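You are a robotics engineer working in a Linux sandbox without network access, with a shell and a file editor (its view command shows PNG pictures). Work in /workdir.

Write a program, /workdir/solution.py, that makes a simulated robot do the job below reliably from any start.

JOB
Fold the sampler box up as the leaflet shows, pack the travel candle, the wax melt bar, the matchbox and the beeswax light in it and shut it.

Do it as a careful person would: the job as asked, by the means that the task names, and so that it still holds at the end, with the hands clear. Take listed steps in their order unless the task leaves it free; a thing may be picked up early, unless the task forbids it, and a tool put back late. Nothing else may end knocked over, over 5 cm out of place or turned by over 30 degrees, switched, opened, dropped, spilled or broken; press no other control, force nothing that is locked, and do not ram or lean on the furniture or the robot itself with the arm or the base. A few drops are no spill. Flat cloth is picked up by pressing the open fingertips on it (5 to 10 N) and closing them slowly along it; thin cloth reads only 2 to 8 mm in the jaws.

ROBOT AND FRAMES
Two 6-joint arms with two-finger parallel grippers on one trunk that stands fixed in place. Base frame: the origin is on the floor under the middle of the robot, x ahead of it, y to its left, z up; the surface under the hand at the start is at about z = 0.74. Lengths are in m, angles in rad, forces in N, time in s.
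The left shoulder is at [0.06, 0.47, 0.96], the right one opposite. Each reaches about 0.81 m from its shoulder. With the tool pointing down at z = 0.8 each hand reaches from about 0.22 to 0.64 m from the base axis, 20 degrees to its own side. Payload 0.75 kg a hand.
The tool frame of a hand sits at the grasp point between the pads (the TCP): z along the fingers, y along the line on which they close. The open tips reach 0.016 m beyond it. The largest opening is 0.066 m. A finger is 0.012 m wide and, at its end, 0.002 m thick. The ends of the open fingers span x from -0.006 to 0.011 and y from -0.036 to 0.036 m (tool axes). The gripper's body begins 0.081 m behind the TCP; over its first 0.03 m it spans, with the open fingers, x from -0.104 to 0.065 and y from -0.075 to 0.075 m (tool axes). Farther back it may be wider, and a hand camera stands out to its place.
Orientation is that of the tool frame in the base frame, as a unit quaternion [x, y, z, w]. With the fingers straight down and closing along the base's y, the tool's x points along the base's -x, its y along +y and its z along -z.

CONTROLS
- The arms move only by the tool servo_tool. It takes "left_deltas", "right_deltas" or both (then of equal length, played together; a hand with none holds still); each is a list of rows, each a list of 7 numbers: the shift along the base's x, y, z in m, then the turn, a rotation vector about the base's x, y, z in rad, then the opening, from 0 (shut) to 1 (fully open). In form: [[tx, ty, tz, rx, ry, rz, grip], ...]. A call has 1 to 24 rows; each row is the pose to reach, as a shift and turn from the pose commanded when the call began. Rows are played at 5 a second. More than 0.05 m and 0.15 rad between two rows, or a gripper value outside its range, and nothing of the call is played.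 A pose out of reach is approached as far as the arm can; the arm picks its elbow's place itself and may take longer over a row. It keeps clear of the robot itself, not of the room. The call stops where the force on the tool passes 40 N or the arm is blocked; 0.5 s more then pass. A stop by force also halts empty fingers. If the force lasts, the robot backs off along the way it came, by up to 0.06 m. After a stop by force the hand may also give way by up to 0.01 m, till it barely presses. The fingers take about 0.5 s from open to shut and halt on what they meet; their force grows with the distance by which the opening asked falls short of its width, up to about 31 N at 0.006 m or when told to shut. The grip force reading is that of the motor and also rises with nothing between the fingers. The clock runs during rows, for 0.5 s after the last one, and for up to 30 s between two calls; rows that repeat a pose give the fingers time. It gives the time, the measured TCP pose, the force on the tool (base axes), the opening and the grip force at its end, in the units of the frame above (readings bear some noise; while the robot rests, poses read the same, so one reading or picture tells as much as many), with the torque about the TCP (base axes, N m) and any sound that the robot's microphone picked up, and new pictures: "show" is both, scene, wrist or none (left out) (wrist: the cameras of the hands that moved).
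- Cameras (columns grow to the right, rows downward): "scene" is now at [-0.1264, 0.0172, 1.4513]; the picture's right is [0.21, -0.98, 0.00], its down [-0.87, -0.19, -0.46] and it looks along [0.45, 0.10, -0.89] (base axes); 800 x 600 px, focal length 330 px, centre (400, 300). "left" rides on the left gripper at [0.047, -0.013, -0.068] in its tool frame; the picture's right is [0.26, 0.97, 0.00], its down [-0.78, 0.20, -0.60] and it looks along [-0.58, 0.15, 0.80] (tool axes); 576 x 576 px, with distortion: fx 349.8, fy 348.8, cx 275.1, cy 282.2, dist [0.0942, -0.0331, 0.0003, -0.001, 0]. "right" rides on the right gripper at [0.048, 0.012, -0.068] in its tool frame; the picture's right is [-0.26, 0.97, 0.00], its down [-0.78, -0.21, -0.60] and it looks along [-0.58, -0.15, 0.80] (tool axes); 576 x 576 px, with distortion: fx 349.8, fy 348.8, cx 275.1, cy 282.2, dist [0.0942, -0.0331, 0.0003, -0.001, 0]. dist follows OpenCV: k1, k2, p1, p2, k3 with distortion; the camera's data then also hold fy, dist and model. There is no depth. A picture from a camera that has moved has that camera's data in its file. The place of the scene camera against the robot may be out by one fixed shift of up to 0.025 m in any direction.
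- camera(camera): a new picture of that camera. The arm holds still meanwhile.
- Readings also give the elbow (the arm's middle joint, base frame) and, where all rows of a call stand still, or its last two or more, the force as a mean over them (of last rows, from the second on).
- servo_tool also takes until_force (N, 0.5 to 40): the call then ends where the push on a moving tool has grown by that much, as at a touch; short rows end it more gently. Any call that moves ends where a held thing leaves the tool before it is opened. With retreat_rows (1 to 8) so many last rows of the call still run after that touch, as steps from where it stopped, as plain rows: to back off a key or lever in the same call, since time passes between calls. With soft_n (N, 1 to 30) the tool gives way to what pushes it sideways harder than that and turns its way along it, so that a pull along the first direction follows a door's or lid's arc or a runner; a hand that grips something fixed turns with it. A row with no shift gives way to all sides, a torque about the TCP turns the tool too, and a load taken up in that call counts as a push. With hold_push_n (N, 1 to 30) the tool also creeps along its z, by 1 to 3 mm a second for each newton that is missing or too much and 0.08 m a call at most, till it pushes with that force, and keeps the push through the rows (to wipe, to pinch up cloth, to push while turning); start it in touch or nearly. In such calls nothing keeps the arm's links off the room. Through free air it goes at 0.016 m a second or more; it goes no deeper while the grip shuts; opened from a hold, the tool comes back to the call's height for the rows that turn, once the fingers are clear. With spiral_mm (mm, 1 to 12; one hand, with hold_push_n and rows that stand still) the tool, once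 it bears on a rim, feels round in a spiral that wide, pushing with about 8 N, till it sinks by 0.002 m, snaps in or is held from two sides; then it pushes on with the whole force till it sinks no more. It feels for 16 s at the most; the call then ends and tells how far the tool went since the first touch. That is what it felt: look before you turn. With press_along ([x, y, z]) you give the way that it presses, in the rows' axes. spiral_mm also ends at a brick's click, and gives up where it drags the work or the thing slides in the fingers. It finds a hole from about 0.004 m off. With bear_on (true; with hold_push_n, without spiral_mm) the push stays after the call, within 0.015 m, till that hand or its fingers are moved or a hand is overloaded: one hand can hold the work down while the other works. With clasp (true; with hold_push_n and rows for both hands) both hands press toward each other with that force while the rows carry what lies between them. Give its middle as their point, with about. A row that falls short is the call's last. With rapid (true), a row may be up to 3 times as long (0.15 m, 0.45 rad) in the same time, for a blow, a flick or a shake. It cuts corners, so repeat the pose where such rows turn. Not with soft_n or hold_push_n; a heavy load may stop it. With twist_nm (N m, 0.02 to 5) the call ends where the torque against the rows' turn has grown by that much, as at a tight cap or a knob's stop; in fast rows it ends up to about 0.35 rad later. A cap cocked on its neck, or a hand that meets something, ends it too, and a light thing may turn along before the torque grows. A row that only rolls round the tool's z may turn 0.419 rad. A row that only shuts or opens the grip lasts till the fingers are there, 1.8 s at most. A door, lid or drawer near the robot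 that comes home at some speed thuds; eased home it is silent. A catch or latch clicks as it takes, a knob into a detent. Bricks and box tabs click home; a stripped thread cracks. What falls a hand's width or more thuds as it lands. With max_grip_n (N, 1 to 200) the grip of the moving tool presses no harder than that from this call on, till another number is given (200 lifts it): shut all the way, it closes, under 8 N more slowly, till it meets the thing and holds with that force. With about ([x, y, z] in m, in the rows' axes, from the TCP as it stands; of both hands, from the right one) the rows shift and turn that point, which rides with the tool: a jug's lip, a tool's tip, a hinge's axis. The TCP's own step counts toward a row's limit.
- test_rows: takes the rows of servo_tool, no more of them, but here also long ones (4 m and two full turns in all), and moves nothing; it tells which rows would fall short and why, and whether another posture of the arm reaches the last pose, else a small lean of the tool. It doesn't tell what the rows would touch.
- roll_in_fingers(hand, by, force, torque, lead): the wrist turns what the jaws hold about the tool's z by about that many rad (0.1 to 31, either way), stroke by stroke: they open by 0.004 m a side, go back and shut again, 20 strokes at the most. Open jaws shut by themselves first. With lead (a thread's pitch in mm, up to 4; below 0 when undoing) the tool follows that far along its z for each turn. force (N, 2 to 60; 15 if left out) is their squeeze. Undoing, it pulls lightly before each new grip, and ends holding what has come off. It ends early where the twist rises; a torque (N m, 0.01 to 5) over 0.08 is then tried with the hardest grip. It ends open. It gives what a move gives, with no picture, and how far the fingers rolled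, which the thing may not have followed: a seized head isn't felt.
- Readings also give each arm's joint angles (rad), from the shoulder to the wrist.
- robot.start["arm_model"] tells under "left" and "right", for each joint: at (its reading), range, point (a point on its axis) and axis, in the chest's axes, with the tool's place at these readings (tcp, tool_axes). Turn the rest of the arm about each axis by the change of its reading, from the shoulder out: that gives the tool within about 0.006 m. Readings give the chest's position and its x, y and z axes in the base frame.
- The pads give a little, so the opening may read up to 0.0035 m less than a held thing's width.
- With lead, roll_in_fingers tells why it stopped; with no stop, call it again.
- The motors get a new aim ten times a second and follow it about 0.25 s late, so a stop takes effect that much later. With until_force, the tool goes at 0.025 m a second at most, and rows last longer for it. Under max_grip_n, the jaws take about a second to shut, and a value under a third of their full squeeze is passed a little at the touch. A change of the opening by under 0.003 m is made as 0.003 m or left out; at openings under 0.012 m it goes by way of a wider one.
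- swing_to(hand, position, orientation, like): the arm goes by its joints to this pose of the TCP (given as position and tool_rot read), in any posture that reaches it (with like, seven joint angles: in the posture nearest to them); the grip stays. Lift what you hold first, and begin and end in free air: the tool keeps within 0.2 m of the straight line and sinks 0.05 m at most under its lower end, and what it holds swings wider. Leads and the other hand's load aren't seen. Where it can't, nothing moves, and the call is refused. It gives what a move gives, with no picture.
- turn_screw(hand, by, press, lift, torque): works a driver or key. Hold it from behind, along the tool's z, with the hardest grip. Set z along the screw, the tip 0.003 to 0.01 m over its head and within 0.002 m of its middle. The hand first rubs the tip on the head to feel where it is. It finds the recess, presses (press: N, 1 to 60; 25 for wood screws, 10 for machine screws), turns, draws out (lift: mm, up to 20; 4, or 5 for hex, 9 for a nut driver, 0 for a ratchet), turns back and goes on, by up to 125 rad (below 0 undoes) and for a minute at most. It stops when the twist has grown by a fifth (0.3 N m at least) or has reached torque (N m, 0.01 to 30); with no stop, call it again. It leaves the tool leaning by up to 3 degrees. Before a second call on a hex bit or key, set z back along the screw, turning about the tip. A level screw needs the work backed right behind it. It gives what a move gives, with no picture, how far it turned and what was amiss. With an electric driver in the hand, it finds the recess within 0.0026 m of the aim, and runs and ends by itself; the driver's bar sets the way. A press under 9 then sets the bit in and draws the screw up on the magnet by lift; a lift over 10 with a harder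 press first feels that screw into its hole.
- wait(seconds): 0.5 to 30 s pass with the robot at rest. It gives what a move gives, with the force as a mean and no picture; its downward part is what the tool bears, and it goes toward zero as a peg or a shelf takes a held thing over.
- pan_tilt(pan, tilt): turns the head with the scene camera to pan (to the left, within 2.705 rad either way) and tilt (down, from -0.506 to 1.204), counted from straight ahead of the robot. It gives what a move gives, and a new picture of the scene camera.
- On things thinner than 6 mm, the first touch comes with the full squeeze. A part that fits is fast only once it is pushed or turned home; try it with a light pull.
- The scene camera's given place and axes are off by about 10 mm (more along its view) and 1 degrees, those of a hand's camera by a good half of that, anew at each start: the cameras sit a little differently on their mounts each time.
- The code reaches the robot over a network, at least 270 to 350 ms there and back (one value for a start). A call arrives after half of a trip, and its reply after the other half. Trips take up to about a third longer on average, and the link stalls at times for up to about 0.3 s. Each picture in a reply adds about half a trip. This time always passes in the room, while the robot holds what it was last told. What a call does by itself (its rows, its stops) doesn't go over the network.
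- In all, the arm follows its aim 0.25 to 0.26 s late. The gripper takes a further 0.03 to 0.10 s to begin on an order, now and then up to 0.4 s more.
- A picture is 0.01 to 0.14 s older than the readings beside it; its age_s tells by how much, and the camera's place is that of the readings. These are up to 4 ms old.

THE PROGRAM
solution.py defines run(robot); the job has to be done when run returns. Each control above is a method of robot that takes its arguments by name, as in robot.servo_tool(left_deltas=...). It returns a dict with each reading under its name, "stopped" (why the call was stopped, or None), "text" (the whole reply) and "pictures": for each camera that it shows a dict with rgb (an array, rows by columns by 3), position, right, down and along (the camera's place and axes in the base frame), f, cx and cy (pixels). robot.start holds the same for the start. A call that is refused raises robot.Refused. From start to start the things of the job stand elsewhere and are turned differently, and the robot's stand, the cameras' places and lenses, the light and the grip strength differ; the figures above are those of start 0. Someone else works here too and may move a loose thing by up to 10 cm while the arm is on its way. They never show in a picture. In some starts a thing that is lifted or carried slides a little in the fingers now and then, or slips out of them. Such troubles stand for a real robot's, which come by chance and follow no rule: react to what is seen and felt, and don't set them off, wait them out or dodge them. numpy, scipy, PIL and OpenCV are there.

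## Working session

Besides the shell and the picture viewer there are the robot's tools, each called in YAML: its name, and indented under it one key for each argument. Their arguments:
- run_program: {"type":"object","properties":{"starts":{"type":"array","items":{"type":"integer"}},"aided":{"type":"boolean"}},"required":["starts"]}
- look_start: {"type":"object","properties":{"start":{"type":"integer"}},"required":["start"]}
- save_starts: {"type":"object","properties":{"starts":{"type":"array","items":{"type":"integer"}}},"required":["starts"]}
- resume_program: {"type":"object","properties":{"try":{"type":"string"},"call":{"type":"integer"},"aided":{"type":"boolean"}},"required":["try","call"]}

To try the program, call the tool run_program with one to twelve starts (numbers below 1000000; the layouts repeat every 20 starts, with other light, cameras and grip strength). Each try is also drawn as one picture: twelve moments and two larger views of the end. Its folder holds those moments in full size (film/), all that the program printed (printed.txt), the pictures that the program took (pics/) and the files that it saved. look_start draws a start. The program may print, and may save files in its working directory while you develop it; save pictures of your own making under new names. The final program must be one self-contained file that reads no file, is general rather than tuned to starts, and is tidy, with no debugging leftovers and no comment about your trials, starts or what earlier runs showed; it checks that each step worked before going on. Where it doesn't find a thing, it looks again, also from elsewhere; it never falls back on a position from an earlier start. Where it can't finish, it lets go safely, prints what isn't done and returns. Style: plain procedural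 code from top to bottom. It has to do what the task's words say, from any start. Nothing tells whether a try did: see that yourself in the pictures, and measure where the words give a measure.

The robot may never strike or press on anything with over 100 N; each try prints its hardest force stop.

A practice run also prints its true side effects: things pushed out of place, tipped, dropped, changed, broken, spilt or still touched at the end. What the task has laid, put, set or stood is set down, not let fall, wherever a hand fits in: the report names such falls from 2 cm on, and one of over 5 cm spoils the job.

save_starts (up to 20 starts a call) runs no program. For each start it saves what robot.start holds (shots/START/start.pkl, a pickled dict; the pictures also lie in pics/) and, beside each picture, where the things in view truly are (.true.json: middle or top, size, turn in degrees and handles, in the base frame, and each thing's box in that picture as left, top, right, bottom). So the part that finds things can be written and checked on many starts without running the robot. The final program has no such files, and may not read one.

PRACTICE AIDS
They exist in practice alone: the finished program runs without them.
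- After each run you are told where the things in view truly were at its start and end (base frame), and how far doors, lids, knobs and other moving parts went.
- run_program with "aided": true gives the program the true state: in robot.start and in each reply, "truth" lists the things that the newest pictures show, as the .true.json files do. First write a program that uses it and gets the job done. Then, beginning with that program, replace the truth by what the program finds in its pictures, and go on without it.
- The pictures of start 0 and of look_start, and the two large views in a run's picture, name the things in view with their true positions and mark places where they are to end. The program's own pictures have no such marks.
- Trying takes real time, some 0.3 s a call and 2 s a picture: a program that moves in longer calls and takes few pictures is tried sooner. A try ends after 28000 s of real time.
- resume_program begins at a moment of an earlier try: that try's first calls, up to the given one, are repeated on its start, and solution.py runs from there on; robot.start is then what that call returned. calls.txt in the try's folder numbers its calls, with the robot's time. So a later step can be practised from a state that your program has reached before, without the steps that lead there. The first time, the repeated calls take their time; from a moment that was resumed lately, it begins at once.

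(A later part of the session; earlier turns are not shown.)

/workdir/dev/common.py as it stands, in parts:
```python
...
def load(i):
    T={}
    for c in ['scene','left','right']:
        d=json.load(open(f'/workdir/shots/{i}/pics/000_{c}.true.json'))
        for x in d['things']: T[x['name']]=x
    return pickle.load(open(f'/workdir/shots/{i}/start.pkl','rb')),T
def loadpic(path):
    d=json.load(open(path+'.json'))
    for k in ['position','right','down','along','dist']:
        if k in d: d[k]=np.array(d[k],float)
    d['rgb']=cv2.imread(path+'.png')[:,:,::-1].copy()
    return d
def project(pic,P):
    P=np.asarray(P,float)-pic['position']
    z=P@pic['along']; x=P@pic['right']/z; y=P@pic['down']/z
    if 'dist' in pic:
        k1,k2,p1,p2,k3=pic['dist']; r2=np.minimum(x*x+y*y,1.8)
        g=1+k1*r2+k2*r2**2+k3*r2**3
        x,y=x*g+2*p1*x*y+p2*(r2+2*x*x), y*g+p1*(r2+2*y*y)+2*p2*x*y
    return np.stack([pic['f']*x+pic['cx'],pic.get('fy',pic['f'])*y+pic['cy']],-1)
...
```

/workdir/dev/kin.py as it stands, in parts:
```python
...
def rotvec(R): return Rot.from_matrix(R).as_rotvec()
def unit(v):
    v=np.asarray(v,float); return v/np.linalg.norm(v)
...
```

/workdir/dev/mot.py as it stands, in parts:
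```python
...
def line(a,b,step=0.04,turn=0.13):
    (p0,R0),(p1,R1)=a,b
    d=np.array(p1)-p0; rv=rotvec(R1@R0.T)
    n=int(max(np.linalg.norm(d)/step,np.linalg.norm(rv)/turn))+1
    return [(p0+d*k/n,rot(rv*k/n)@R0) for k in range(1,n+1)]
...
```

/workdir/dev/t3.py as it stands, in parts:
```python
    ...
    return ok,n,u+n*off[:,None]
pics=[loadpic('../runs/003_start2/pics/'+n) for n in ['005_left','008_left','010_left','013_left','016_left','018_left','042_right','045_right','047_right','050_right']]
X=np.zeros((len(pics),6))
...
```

View /workdir/pics/m.png

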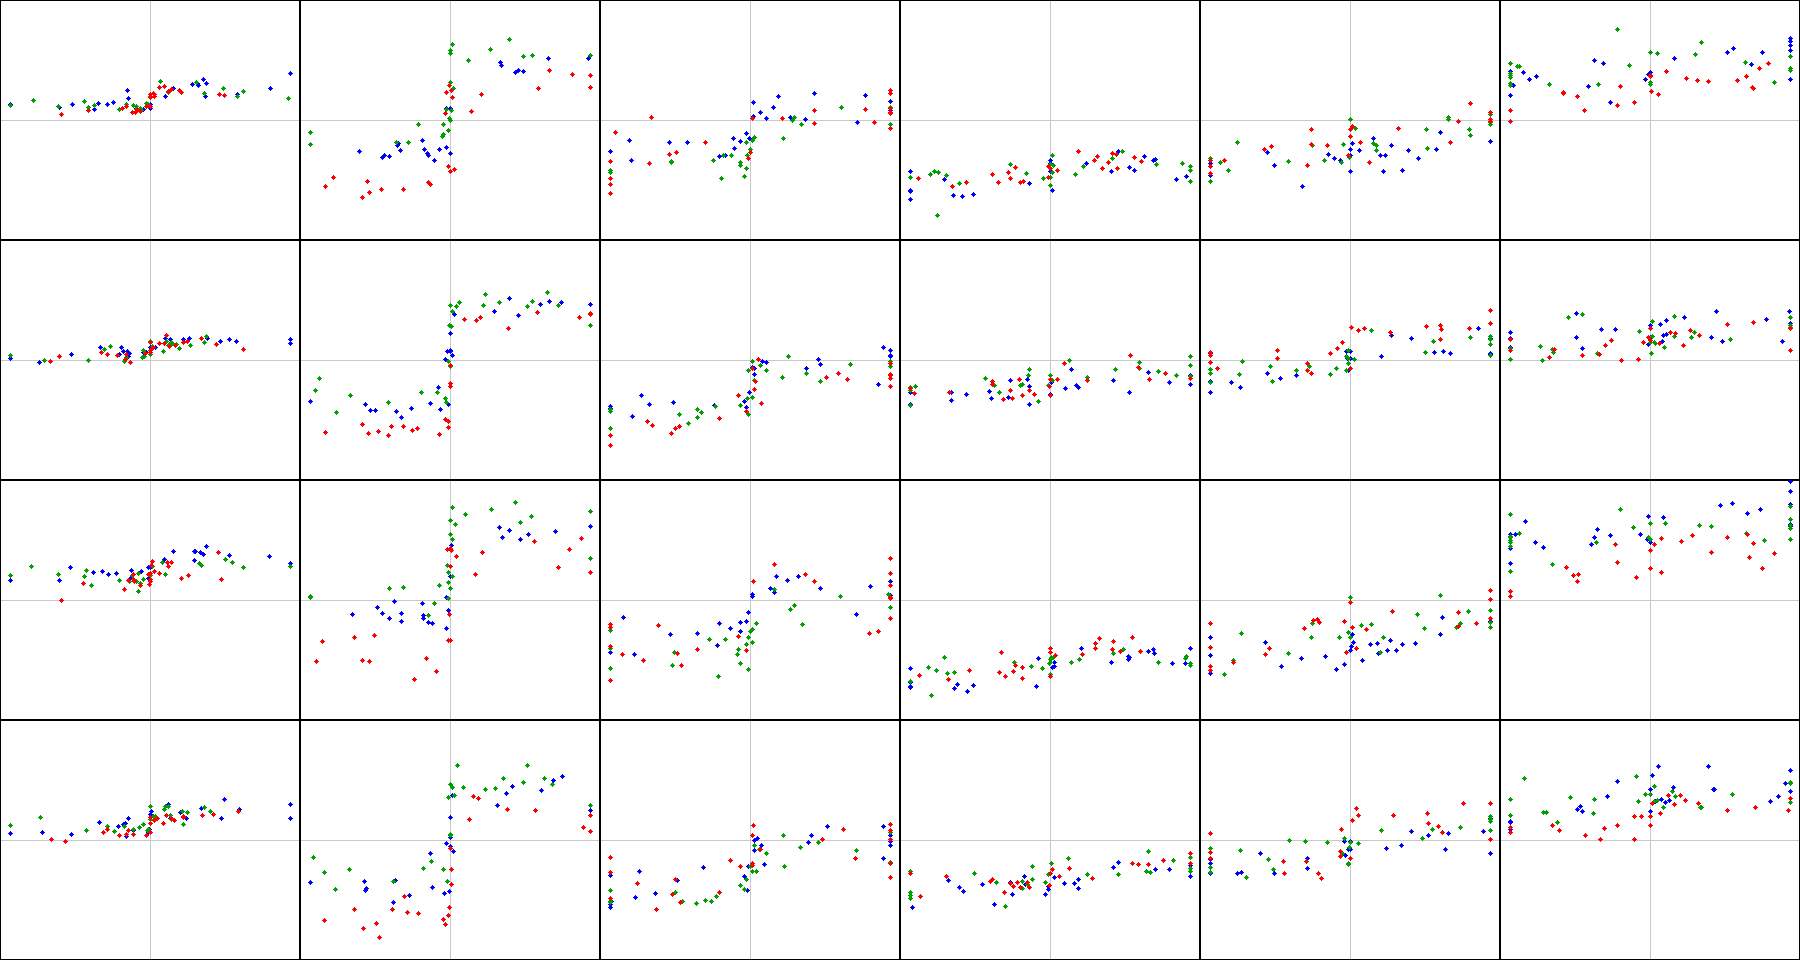

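```bash
cd /workdir/dev; cat > t5.py <<'EOF'
from common import *; from kin import *
import glob
ims=[]
for d in sorted(glob.glob('../runs/004*'))[-1:]:
  M,log=pickle.load(open(d+'/log.pkl','rb'))
  for h in ['left','right']:
    m=M[h]; Q=[];C=[];T=[];X=[]
    for cmd,r in log:
        q=np.array(r[h+'_joint angles']); Q.append(q[J]); C.append(ik(m,q,*cmd[h])[0][J])
        p,R,pts,axs=fk(m,q); Jm=np.vstack([np.cross(axs,p-pts).T,axs.T])
        T.append(Jm.T@np.r_[r[h+'_contact_force'],r[h+'_moment']])
        X.append(np.r_[(np.array(r[h+'_position'])-cmd[h][0])*1000,np.degrees(rotvec(Rot.from_quat(r[h+'_tool_rot']).as_matrix()@cmd[h][1].T)),(p-r[h+'_position'])*1000])
    Q=np.array(Q);C=np.array(C); E=(C-Q); T=np.array(T); X=np.array(X)
    if h=='left':
        for i in range(0,30): print(np.round(X[i],1),np.round(E[i]*1000),np.round(T[i],2))
    for j in range(6):
        a=np.polyfit(E[:,j],T[:,j],1); print(j,a,np.std(np.polyval(a,E[:,j])-T[:,j]),T[:,j].std())
    row=[]
    for j in range(6):
        im=np.full((240,300,3),255,np.uint8); cv2.line(im,(0,120),(300,120),(200,200,200)); cv2.rectangle(im,(0,0),(299,239),(0,0,0))
        for i,b in enumerate(E[:,j]): cv2.circle(im,(i*4,int(120-b*2500)),2,(255,0,0),-1)
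        row.append(im)
    ims.append(np.hstack(row))
cv2.imwrite('../pics/m.png',np.vstack(ims))
EOF
python3 t5.py
```

```text
[-6.8  5.7  6.8 -0.7  1.1 -0.1 -0.1 -0.3  0. ] [ 13.  31. -24. -25. -18.  28.] [ 0.33  0.71  2.43  0.02  1.44 -0.01]
[-5.   3.8  5.7 -0.9  0.7 -0.2  0.2 -0.  -0. ] [ 11.  24. -21. -23.  -9.  25.] [ 0.22  0.75  2.11 -0.04  1.01  0.02]
[-0.2  2.8 -3.5 -0.9  1.7  0.1 -0.1  0.4 -0.1] [ 18.  -9.   1. -27.  -7.  30.] [-0.22  0.16 -2.01 -0.11 -1.61  0.01]
[-2.7  2.8 -0.9 -0.1  2.  -0.1 -0.2 -0.3 -0.1] [ 11.  -8.   7. -23. -29.  26.] [-0.42  0.14 -1.74 -0.2  -1.1   0.01]
[-1.8  1.1 -0.3 -0.4  1.5  0.  -0.2 -0.1  0.1] [ 10.  -5.   5. -21. -20.  20.] [ 0.16 -0.48 -2.29  0.14 -1.4  -0.03]
[-4.   5.4  7.  -0.9  1.1 -0.3 -0.2  0.3 -0.4] [ 18.  27. -18. -33. -15.  44.] [-0.33  0.62  2.33 -0.04  1.41  0.02]
[-6.1  4.9 -5.2 -0.1  2.1 -0.1 -0.2  0.1 -0.1] [ 13.  -6. -12. -25. -14.  31.] [ 0.29  1.23  0.97  0.06 -0.   -0.01]
[-5.4  4.7 -3.6 -0.2  2.1 -0.2 -0.1 -0.6  0. ] [ 13.  -4.  -8. -27. -17.  33.] [ 0.08  1.32  0.53  0.02 -0.33 -0.01]
[-1.1  3.8 -1.9 -0.6  1.9 -0.2  0.2  0.3 -0.1] [ 21.  -5.   3. -35. -14.  48.] [-0.32 -0.14 -2.3  -0.24 -1.37 -0.01]
[-0.9  0.2 -1.  -0.5  1.5 -0.1  0.1  0.2  0.1] [ 11.  -9.   9. -24. -17.  26.] [-0.01  0.08 -1.83 -0.08 -1.38  0.  ]
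[-4.7  3.7  7.3 -0.7  1.2 -0.1 -0.1 -0.4  0.5] [ 12.  25.  -9. -26. -27.  28.] [ 0.3   0.51  2.46 -0.03  1.54 -0.03]
[-5.7  6.1 -5.5 -0.1  2.8  0.1 -0.4 -0.2 -0.1] [ 19.  -7.  -9. -37. -21.  38.] [0.01 1.52 1.29 0.07 0.09 0.01]
[-6.   3.6  7.9 -0.7  0.8 -0.3 -0.7 -0.2 -0.4] [  8.  29. -22. -20. -16.  22.] [ 0.06  1.2   2.8  -0.17  1.29 -0.05]
[-3.4  4.9 -1.4 -0.6  2.   0.  -0.3 -0.  -0.2] [ 19.  -1.  -6. -34. -17.  39.] [-0.21 -0.07 -2.05 -0.06 -1.17  0.  ]
[-4.6  2.3  2.5 -0.4  1.3 -0.3 -0.4 -0.4 -0.3] [  7.   9.  -7. -21. -20.  21.] [ 0.41  1.37  2.31 -0.    0.9   0.  ]
[-3.8  2.2  3.3 -0.6  1.3 -0.2 -0.5 -0.5 -0.5] [  9.   9.  -5. -25. -20.  24.] [ 0.25  0.83  1.39 -0.01  0.55 -0.  ]
[ 0.6  0.7 12.9 -1.6  0.3  0.  -0.2  0.3 -0.6] [ 16.  29.   2. -35. -18.  36.] [ 0.21 -1.27 -1.51 -0.   -0.6  -0.01]
[-3.1  1.4 -2.2 -0.1  2.1 -0.2 -0.2 -0.3 -0.1] [  9. -12.  10. -25. -28.  26.] [ 0.1   0.13 -2.37  0.02 -1.61 -0.02]
[-1.7  4.5 -1.8 -0.3  2.2 -0.  -0.3 -0.6 -0. ] [ 18.  -6.   5. -36. -23.  38.] [-0.11  0.19 -1.79 -0.06 -1.18  0.01]
[-2.8  0.6 -0.9 -0.3  1.6  0.   0.5  0.2 -0.3] [  8.  -9.   8. -19. -24.  15.] [-0.12 -0.01 -2.27 -0.   -1.61 -0.03]
[-3.2  4.2  9.  -1.4  0.9  0.2 -0.3  0.3 -0.7] [ 19.  28. -13. -34. -18.  33.] [0.08 1.05 2.76 0.01 1.28 0.  ]
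[-4.6  5.5  6.1 -0.7  1.4 -0.2 -0.2  0.1  0.1] [ 16.  22. -11. -27. -26.  35.] [-0.29  0.2   1.72 -0.24  1.18 -0.03]
[-1.2  1.6  0.9 -0.6  1.2 -0.1  0.  -0.3 -0.4] [ 11.  -3.   5. -19. -18.  23.] [-0.14 -0.28 -2.24 -0.05 -1.49 -0.02]
[-2.1  2.2  0.8 -0.5  1.3 -0.1  0.5  0.1  0.5] [ 13.   1.   2. -19. -19.  23.] [-0.17  0.14 -1.8  -0.03 -1.33  0.01]
[-4.9  4.7  7.7 -1.1  1.4  0.7  0.1  0.4 -0.2] [ 19.  26. -14. -34. -23.  26.] [-0.27  0.42  2.18 -0.09  1.38  0.06]
[-1.5  4.   0.   0.2  1.6 -0.   0.1 -0.1 -0.1] [ 15.  -1.   2. -24. -22.  30.] [-0.3   0.07 -2.22 -0.06 -1.32  0.  ]
[-4.   3.8  8.9 -1.2  0.6  0.  -0.1  0.3 -0.1] [ 10.  34. -19. -23.  -9.  24.] [-0.13  0.62  2.35  0.04  1.25  0.  ]
[-0.9  0.4  9.9 -0.8  0.8  0.  -0.2 -0.2  0.2] [  8.  24.   2. -25. -26.  23.] [ 0.29 -0.85 -1.04  0.13 -0.23 -0.02]
[-2.1 -0.5  8.  -1.4  0.4 -0.2 -0.3  0.1  0.1] [  6.  26. -10. -29.  -6.  27.] [ 0.26 -0.23  0.15  0.11  0.05  0.01]
[-7.1  5.6 -1.1 -0.1  1.5 -0.2  0.4 -0.1  0.2] [  9.   9. -22. -23. -10.  24.] [ 0.32  0.79  1.05 -0.02  0.25 -0.03]
0 [-34.0624   0.4226] 0.23873661047972514 0.27871162238823033
1 [14.9407  0.27  ] 0.6125760580226657 0.6708556363588196
2 [-143.0632   -1.1124] 1.2869202579778505 2.150699784780674
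3 [3.7521 0.0974] 0.09511978397709232 0.09712154043388871
4 [77.208   1.1322] 1.220777433381598 1.3672160935735087
5 [-0.1053  0.0021] 0.022456040017205754 0.02247541975458096
0 [-20.4149   0.1337] 0.23814818030471763 0.25096425602812944
1 [1.5283 0.3182] 0.674736642850354 0.6754193396660593
2 [-163.2683   -1.7671] 1.1029523213124428 1.960912685823516
3 [-3.9505 -0.0622] 0.09379818522485234 0.09584838233058059
4 [55.0089  0.0203] 1.1406038635187852 1.217051530727894
5 [-0.3343  0.0058] 0.03130412686932457 0.031384446043092006
```

View /workdir/pics/m.png

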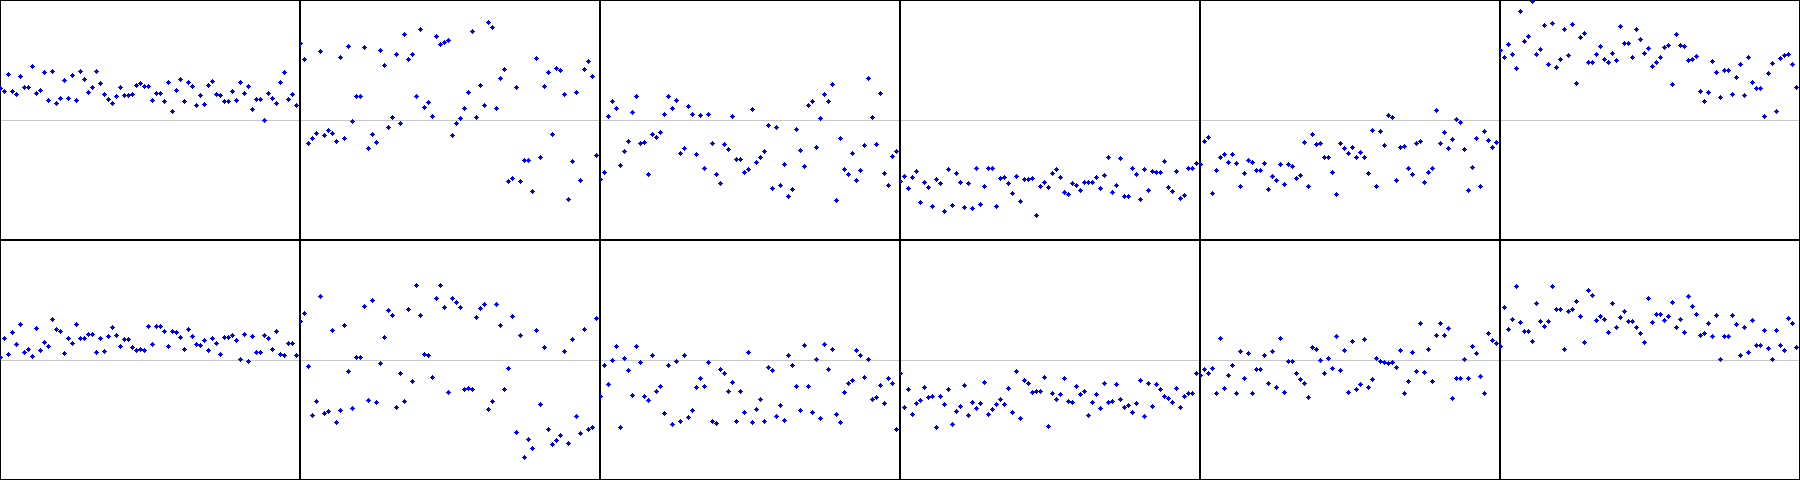

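```bash
cd /workdir/dev; cat > t6.py <<'EOF'
from common import *; from kin import *
from scipy.optimize import least_squares
import glob
def grav(m,q):
    p,R,pts,axs=fk(m,q)
    masses=[(0.8,(pts[1]+pts[2])/2),(0.7,(pts[2]+pts[4])/2),(0.9,(pts[4]*0.5+p*0.5))]
    t=np.zeros(6)
    for j in range(6):
        for k,(ms,c) in enumerate(masses):
            if j<=[1,2,4][k]: t[j]+=axs[j]@np.cross(c-pts[j],[0,0,-9.81*ms])
    return t
for d in sorted(glob.glob('../runs/004*')):
  M,log=pickle.load(open(d+'/log.pkl','rb'))
  for h in ['left','right']:
    m=M[h]; Q=[];C=[];G=[];Ji=[];Rs=[]
    for cmd,r in log:
        q=np.array(r[h+'_joint angles']); Q.append(q[J]); qc=ik(m,q,*cmd[h])[0]; C.append(qc[J]); G.append(grav(m,q))
        p,R,pts,axs=fk(m,q); Ji.append(np.linalg.inv(np.vstack([np.cross(axs,p-pts).T,axs.T]))); Rs.append(R)
    Q,C,G,Ji,Rs=map(np.array,(Q,C,G,Ji,Rs))
    def res(x,out=False):
        off=np.c_[np.tile(x[:3],(len(Q),1)),Rs@x[3:6]]
        Cc=C+np.einsum('nij,nj->ni',Ji,off)
        b=np.abs(x[6:12])+np.abs(G)*np.r_[0,x[12],x[13],0,0,0]; sag=G*np.r_[0,x[14],x[15],0,0,0]
        pred=np.clip(Q[:-1],(Cc+sag-b)[1:],(Cc+sag+b)[1:])
        if out: return pred-Q[1:],b
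        return (pred-Q[1:]).ravel()
    x=least_squares(res,np.r_[np.zeros(6),0.003,0.02,0.01,0.004,0.004,0.004,0,0,0,0],loss='soft_l1',f_scale=0.002).x
    e,b=res(x,True)
    print(d[-8:],h,'off',x[:3]*1000,np.degrees(x[3:6]),'\n  b',x[6:12],x[12:],'bmean',b.mean(0),'G',G.min(0)[1:3],G.max(0)[1:3],'\n  sd',e.std(0))
    E=np.array([np.linalg.solve(Ji[i+1],e[i]) for i in range(len(e))]); print('  cart sd',E.std(0)[:3]*1000,np.abs(E).max(0)[:3]*1000)
  s,_=load(int(d.split('start')[1])); print(s['left_tool_rot'],s['right_tool_rot'])
EOF
python3 t6.py
```

```text
_start12 left off [-1.1477  0.9657 10.3654] [ 1.0172 -0.677  -0.0098] 
  b [0.0036 0.0075 0.0045 0.0037 0.0051 0.0035] [ 0.0018  0.0014  0.0038 -0.0003] bmean [0.0036 0.0193 0.0088 0.0037 0.0051 0.0035] G [5.1811 2.571 ] [8.56   3.6491] 
  sd [0.0016 0.0025 0.0041 0.0026 0.0035 0.003 ]
  cart sd [0.7755 0.6319 0.9639] [2.477  1.5364 4.4015]
_start12 right off [-0.5391 -0.8209  6.8463] [-0.3994 -0.8037  0.0178] 
  b [0.0025 0.0121 0.0049 0.0033 0.0059 0.0033] [0.0013 0.0014 0.0034 0.0004] bmean [0.0025 0.0209 0.0092 0.0033 0.0059 0.0033] G [4.9067 2.5092] [8.6074 3.57  ] 
  sd [0.0015 0.0021 0.0034 0.0028 0.0031 0.0038]
  cart sd [0.6808 0.5635 0.7569] [1.7774 1.6623 3.0168]
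[0.0, 1.0, 0.006, -0.004] [-0.001, 1.0, -0.002, -0.004]
4_start2 left off [-0.6264  1.2741 13.5284] [ 1.2532 -0.9157  0.0509] 
  b [ 0.0036  0.0059  0.     -0.0042  0.0058  0.004 ] [0.002  0.0033 0.004  0.0006] bmean [0.0036 0.0191 0.0101 0.0042 0.0058 0.004 ] G [5.1464 2.5811] [8.5627 3.6422] 
  sd [0.0024 0.0031 0.0055 0.0024 0.0045 0.0036]
  cart sd [1.0496 0.9836 1.1059] [2.5811 2.6742 3.4351]
4_start2 right off [2.4549 0.9603 6.9434] [-0.6809 -0.9611  0.0703] 
  b [0.0032 0.0108 0.0073 0.0032 0.0066 0.0036] [0.0014 0.0007 0.0024 0.0047] bmean [0.0032 0.0202 0.0096 0.0032 0.0066 0.0036] G [4.9333 2.5084] [8.6534 3.571 ] 
  sd [0.0019 0.0036 0.005  0.0028 0.0042 0.0033]
  cart sd [1.0129 0.8397 1.2318] [2.7696 2.0204 3.1338]
[0.0, 1.0, 0.007, -0.004] [-0.003, 1.0, -0.003, -0.004]
```

```bash
cd /workdir/dev; cat > t7.py <<'EOF'
from common import *; from kin import *
s,T=load(2)
for h in ['left','right']:
    p=s['pictures'][h]; R=Rot.from_quat(s[h+'_tool_rot']).as_matrix(); t=np.array(s[h+'_position'])
    print(h,(p['position']-t)@R,p['right']@R,p['down']@R,p['along']@R)
R=Rot.from_quat(s['left_tool_rot']).as_matrix(); t=np.array(s['left_position']); p=s['pictures']['left']
def pt(P): return project(p,np.array(P)@R.T+t)
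ims=[]
for n,w in [('013_left',0.0659),('021_left',0.0201),('019_left',0)]:
    im=cv2.imread(f'../runs/003_start2/pics/{n}.png'); im=(255*(im/255.)**0.5).astype(np.uint8)
    im=cv2.resize(im[150:400,60:460],None,fx=2.3,fy=2.3,interpolation=cv2.INTER_CUBIC)
    for sg in (1,-1):
        for x in (-0.006,0.006):
            for y in (0,0.002):
                u=pt([x,sg*(w/2+y),0.016]); cv2.circle(im,tuple(((u-[60,150]+.5)*2.3).astype(int)),2,(0,0,255),-1)
    ims.append(im)
im=cv2.imread(f'../runs/003_start2/pics/003_scene.png')
im=cv2.imread('../shots/7/pics/000_scene.png')[200:350,400:640]; im=(255*(im/255.)**0.5).astype(np.uint8)
ims.append(cv2.resize(im,(920,575),interpolation=cv2.INTER_CUBIC))
cv2.imwrite('../pics/m.png',np.vstack([np.hstack(ims[:2]),np.hstack(ims[2:])]))
EOF
python3 t7.py
```

```text
left [ 0.0473 -0.0115 -0.0671] [0.2565 0.9665 0.0005] [-0.7762  0.2063 -0.5958] [-0.5759  0.1524  0.8031]
right [ 0.047   0.0135 -0.0682] [-0.2563  0.9666  0.0008] [-0.7757 -0.2052 -0.5967] [-0.5767 -0.1535  0.8024]
```

View /workdir/pics/m.png

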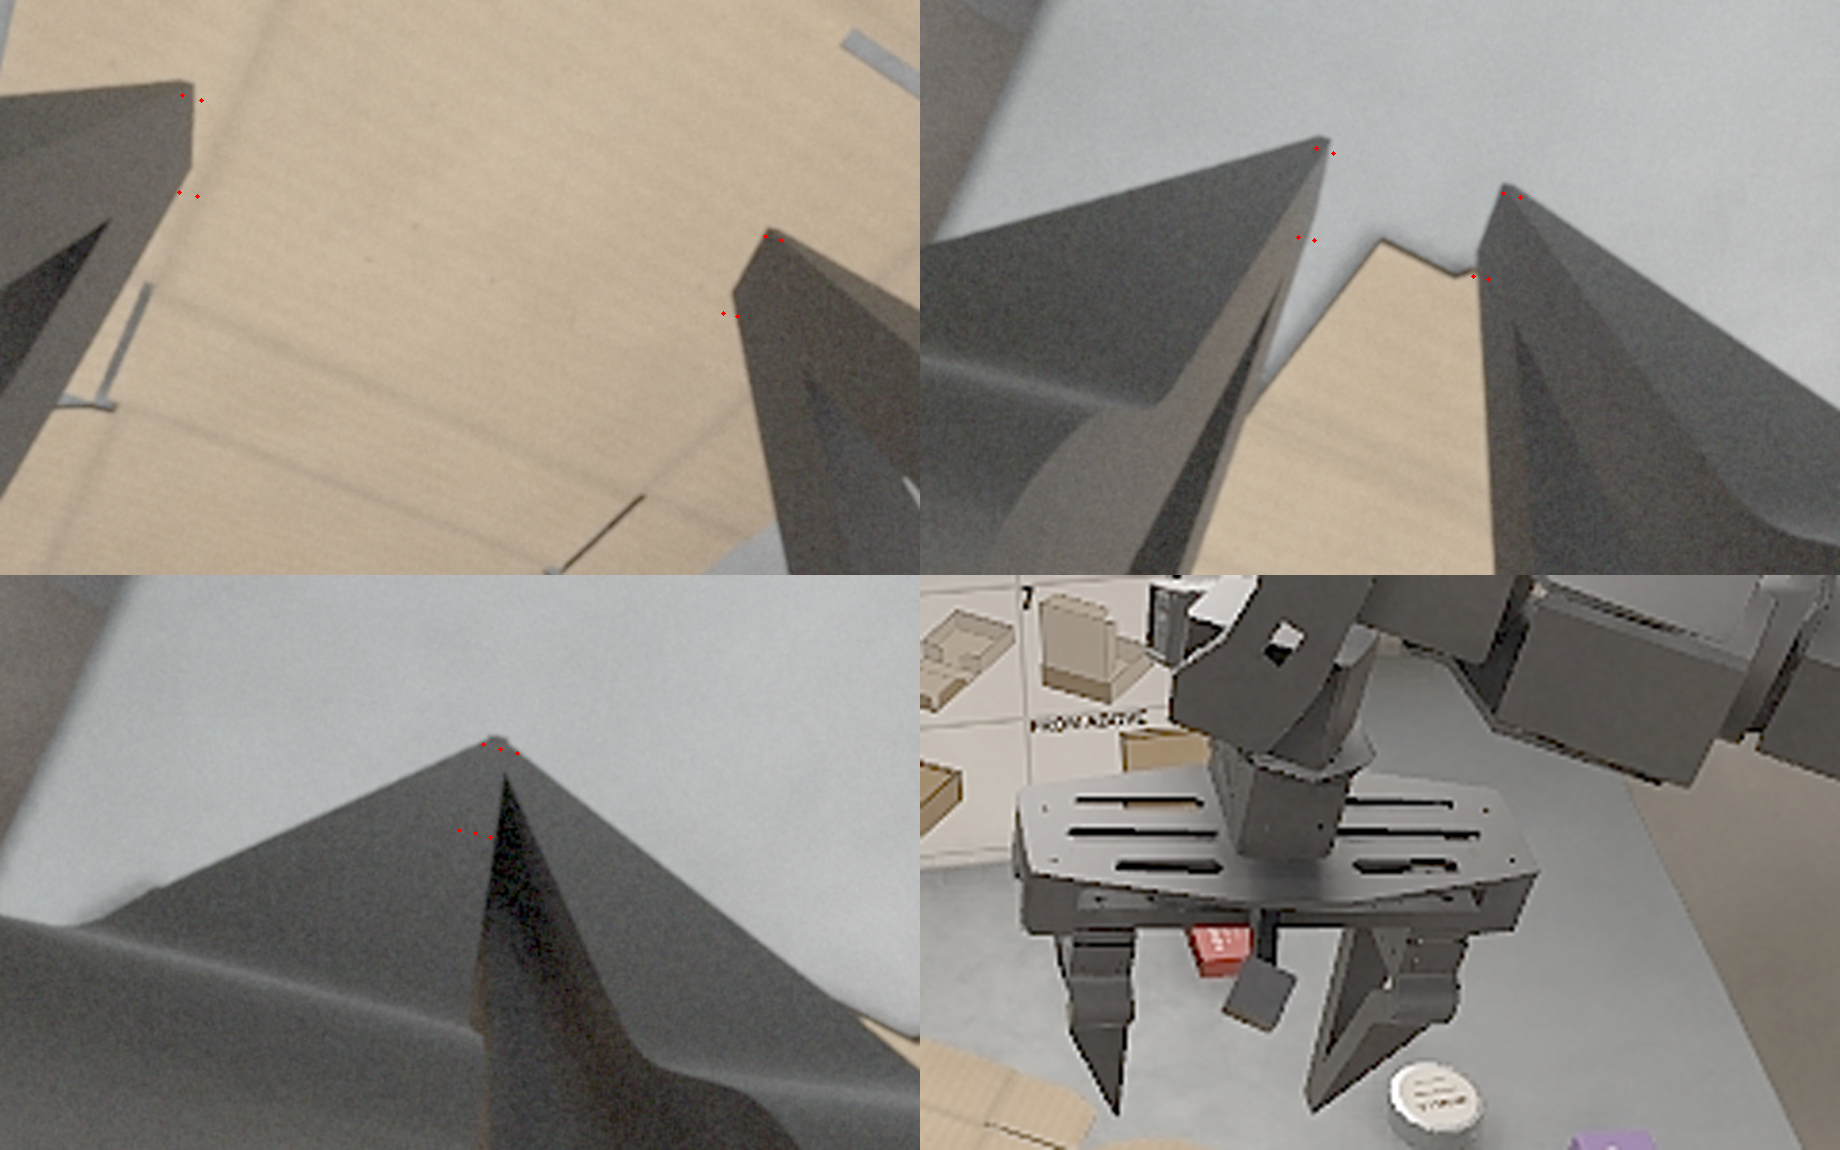

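```bash
cd /workdir/dev; cat > t8.py <<'EOF'
from common import *; from kin import *
from scipy.optimize import least_squares
from scipy.ndimage import map_coordinates
def local(p,s,h):
    R=Rot.from_quat(s[h+'_tool_rot']).as_matrix(); t=np.array(s[h+'_position'])
    q=dict(p); q['position']=(p['position']-t)@R
    for k in ('right','down','along'): q[k]=p[k]@R
    return q
items=[]
for i in range(20):
    s,T=load(i)
    for h in ['left','right']: items.append([local(s['pictures'][h],s,h),s[h+'_width'],len(items)])
base=items[4][0]
for n,w in [('013_left',0.0659),('021_left',0.0201),('018_left',0.0659)]:
    q=dict(base); q['rgb']=loadpic(f'../runs/003_start2/pics/{n}')['rgb']; items.append([q,w,4])
print('reported',np.array([it[0]['position'] for it in items[:40:2]]).std(0)*1000, np.array([it[0]['position'] for it in items[:40:2]]).mean(0)*1000)
def edges(g,w):
    x1,x2,t,a1,b1,a3,yo,b3=g; out=[]; 
    for sg in (1,-1):
        m=np.array([1,sg,1.]); y=w*500+yo
        for A,Bp,n,ins in [([x1,y+t,16],[x1+a1*25,y+t+b1*25,-9],14,[0,-1,0]),([x1,y,16],[x2,y,16],6,[0,1,-1]),([x2,y,16],[x2-a3*25,y+b3*25,-9],14,[1,0,0])]:
            A=np.array(A)*m;Bp=np.array(Bp)*m
            for k in np.linspace(0.12,0.88,n): out.append(np.r_[A+(Bp-A)*k,unit(Bp-A),np.array([3,sg*(y+3),4])-(A+(Bp-A)*k)])
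    out=np.array(out); return out[:,:3]/1000,out[:,3:6],out[:,6:]
def proj(p,x,P): return project(p,P@rot(x[:3]).T+x[3:])
def meas(p,x,g,w,rng):
    P,D,I=edges(g,w); u=proj(p,x,P); t=proj(p,x,P+D*1e-3)-u; o=proj(p,x,P+I*1e-4)-u
    n=np.c_[t[:,1],-t[:,0]]; n/=np.linalg.norm(n,axis=1)[:,None]; n*=-np.sign((n*o).sum(1))[:,None]
    s=np.arange(-rng-3,rng+3.1,0.5); q=u[:,None]+n[:,None]*s[None,:,None]
    f=map_coordinates(p['g'],[q[...,1],q[...,0]],order=1,mode='nearest')
    gr=(f[:,4:]-f[:,:-4]); s2=s[2:-2]
    sc=gr*(f[:,:-4]<95)*np.exp(-(s2/(1.5*rng))**2)
    k=np.clip(sc.argmax(1),2,len(s2)-3); r=np.arange(len(k))
    wt=np.stack([np.maximum(gr[r,k+j]-0.5*gr[r,k],0) for j in range(-2,3)],1)+1e-9
    return gr[r,k]>12,n,u+n*(s2[k]+0.5*(wt@np.arange(-2,3))/wt.sum(1))[:,None]
g=np.array([6,-5,1.6,0.3,0.35,0.0,0,0]); X=np.zeros((40,6))
for it in items: it[0]['g']=cv2.GaussianBlur(it[0]['rgb'].astype(np.float32).mean(2),(0,0),0.7)
for rnd,rs in enumerate([[25,18,12],[12,8],[6],[4],[3]]):
    for p,w,k in items[:40]:
        for rng in rs:
            ok,n,m=meas(p,X[k],g,w,rng); P=edges(g,w)[0]
            X[k]=least_squares(lambda x:np.r_[((proj(p,x,P)-m)*n).sum(1)[ok],x[:3]/0.004,x[3:]/0.005],X[k],loss='cauchy',f_scale=rng/4).x
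    M=[meas(p,X[k],g,w,rs[-1]) for p,w,k in items]
    def res(z):
        g=z[:8]; Xs=z[8:].reshape(-1,6)/1000; E={w:edges(g,w)[0] for w in set(it[1] for it in items)}
        return np.concatenate([((proj(p,Xs[k],E[w])-m)*n).sum(1)[ok] for (p,w,k),(ok,n,m) in zip(items,M)]+[Xs[:,:3].ravel()/0.02,Xs[:,3:].ravel()/0.01])
    r=least_squares(res,np.r_[g,X.ravel()*1000],loss='soft_l1',f_scale=0.5,max_nfev=8); g=r.x[:8]; X=r.x[8:].reshape(-1,6)/1000
    print(g,np.median(np.abs(r.fun)))
print(np.degrees(X[:,:3]).mean(0),np.degrees(X[:,:3]).std(0),X[:,3:].mean(0)*1000,X[:,3:].std(0)*1000)
print(np.c_[np.degrees(X[:,:3]),X[:,3:]*1000][:8].round(1))
ims=[]
for p,w,k in items[:14]+items[40:42]:
    im=p['rgb'][:,:,::-1].copy(); im=(255*(im/255.)**0.6).astype(np.uint8)
    for u in proj(p,X[k],edges(g,w)[0]): cv2.circle(im,tuple(u.round().astype(int)),1,(0,0,255),-1)
    ims.append(im[130:400,50:520])
cv2.imwrite('../pics/m.png',np.vstack([np.hstack(ims[r:r+4]) for r in range(0,16,4)]))
EOF
time python3 t8.py
```

```text
reported [0.7775 0.86   0.2744] [ 47.3983 -12.6402 -67.1477]
[ 5.9867 -4.1387  1.5331  0.3025  0.3499  0.1447  0.0588  0.0338] 0.19441818487112703
[ 5.989  -3.9965  1.9959  0.2981  0.3571  0.1874  0.1018  0.051 ] 0.1289750157968133
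[ 7.8597 -1.9337  2.1874  0.2152  0.3881  0.3254 -0.0725  0.082 ] 0.07482077459630973
[ 7.8389 -1.9567  2.2229  0.2144  0.3898  0.3333 -0.0573  0.0855] 0.06518375609351118
[ 7.8587 -1.9556  2.1665  0.2131  0.3937  0.334  -0.0543  0.0856] 0.0588413948004055
[-0.3074  0.1154 -0.9175] [1.5095 0.6036 4.252 ] [ 0.0623 -0.8333 -0.029 ] [4.6472 4.5906 7.1927]
[[-0.3 -0.2  0.1 -3.5 -0.8  5.1]
 [ 0.2  0.2 -0.3  5.6 -4.7 -3.8]
 [ 0.2  0.8  0.4  6.4 -5.2 -7.1]
 [ 0.3 -0.1 -0.  -3.4 -2.  -3.7]
 [-0.1 -0.   0.3 -0.4 -0.7 -0.5]
 [ 0.5 -0.1 -1.7 -1.1  3.8 -5.7]
 [-0.5  0.3  0.6 -5.7  2.9  7.3]
 [ 0.4  0.2 -0.3  4.3  7.7 -3.2]]
real	0m45.827s
user	0m51.175s
sys	0m0.377s
```

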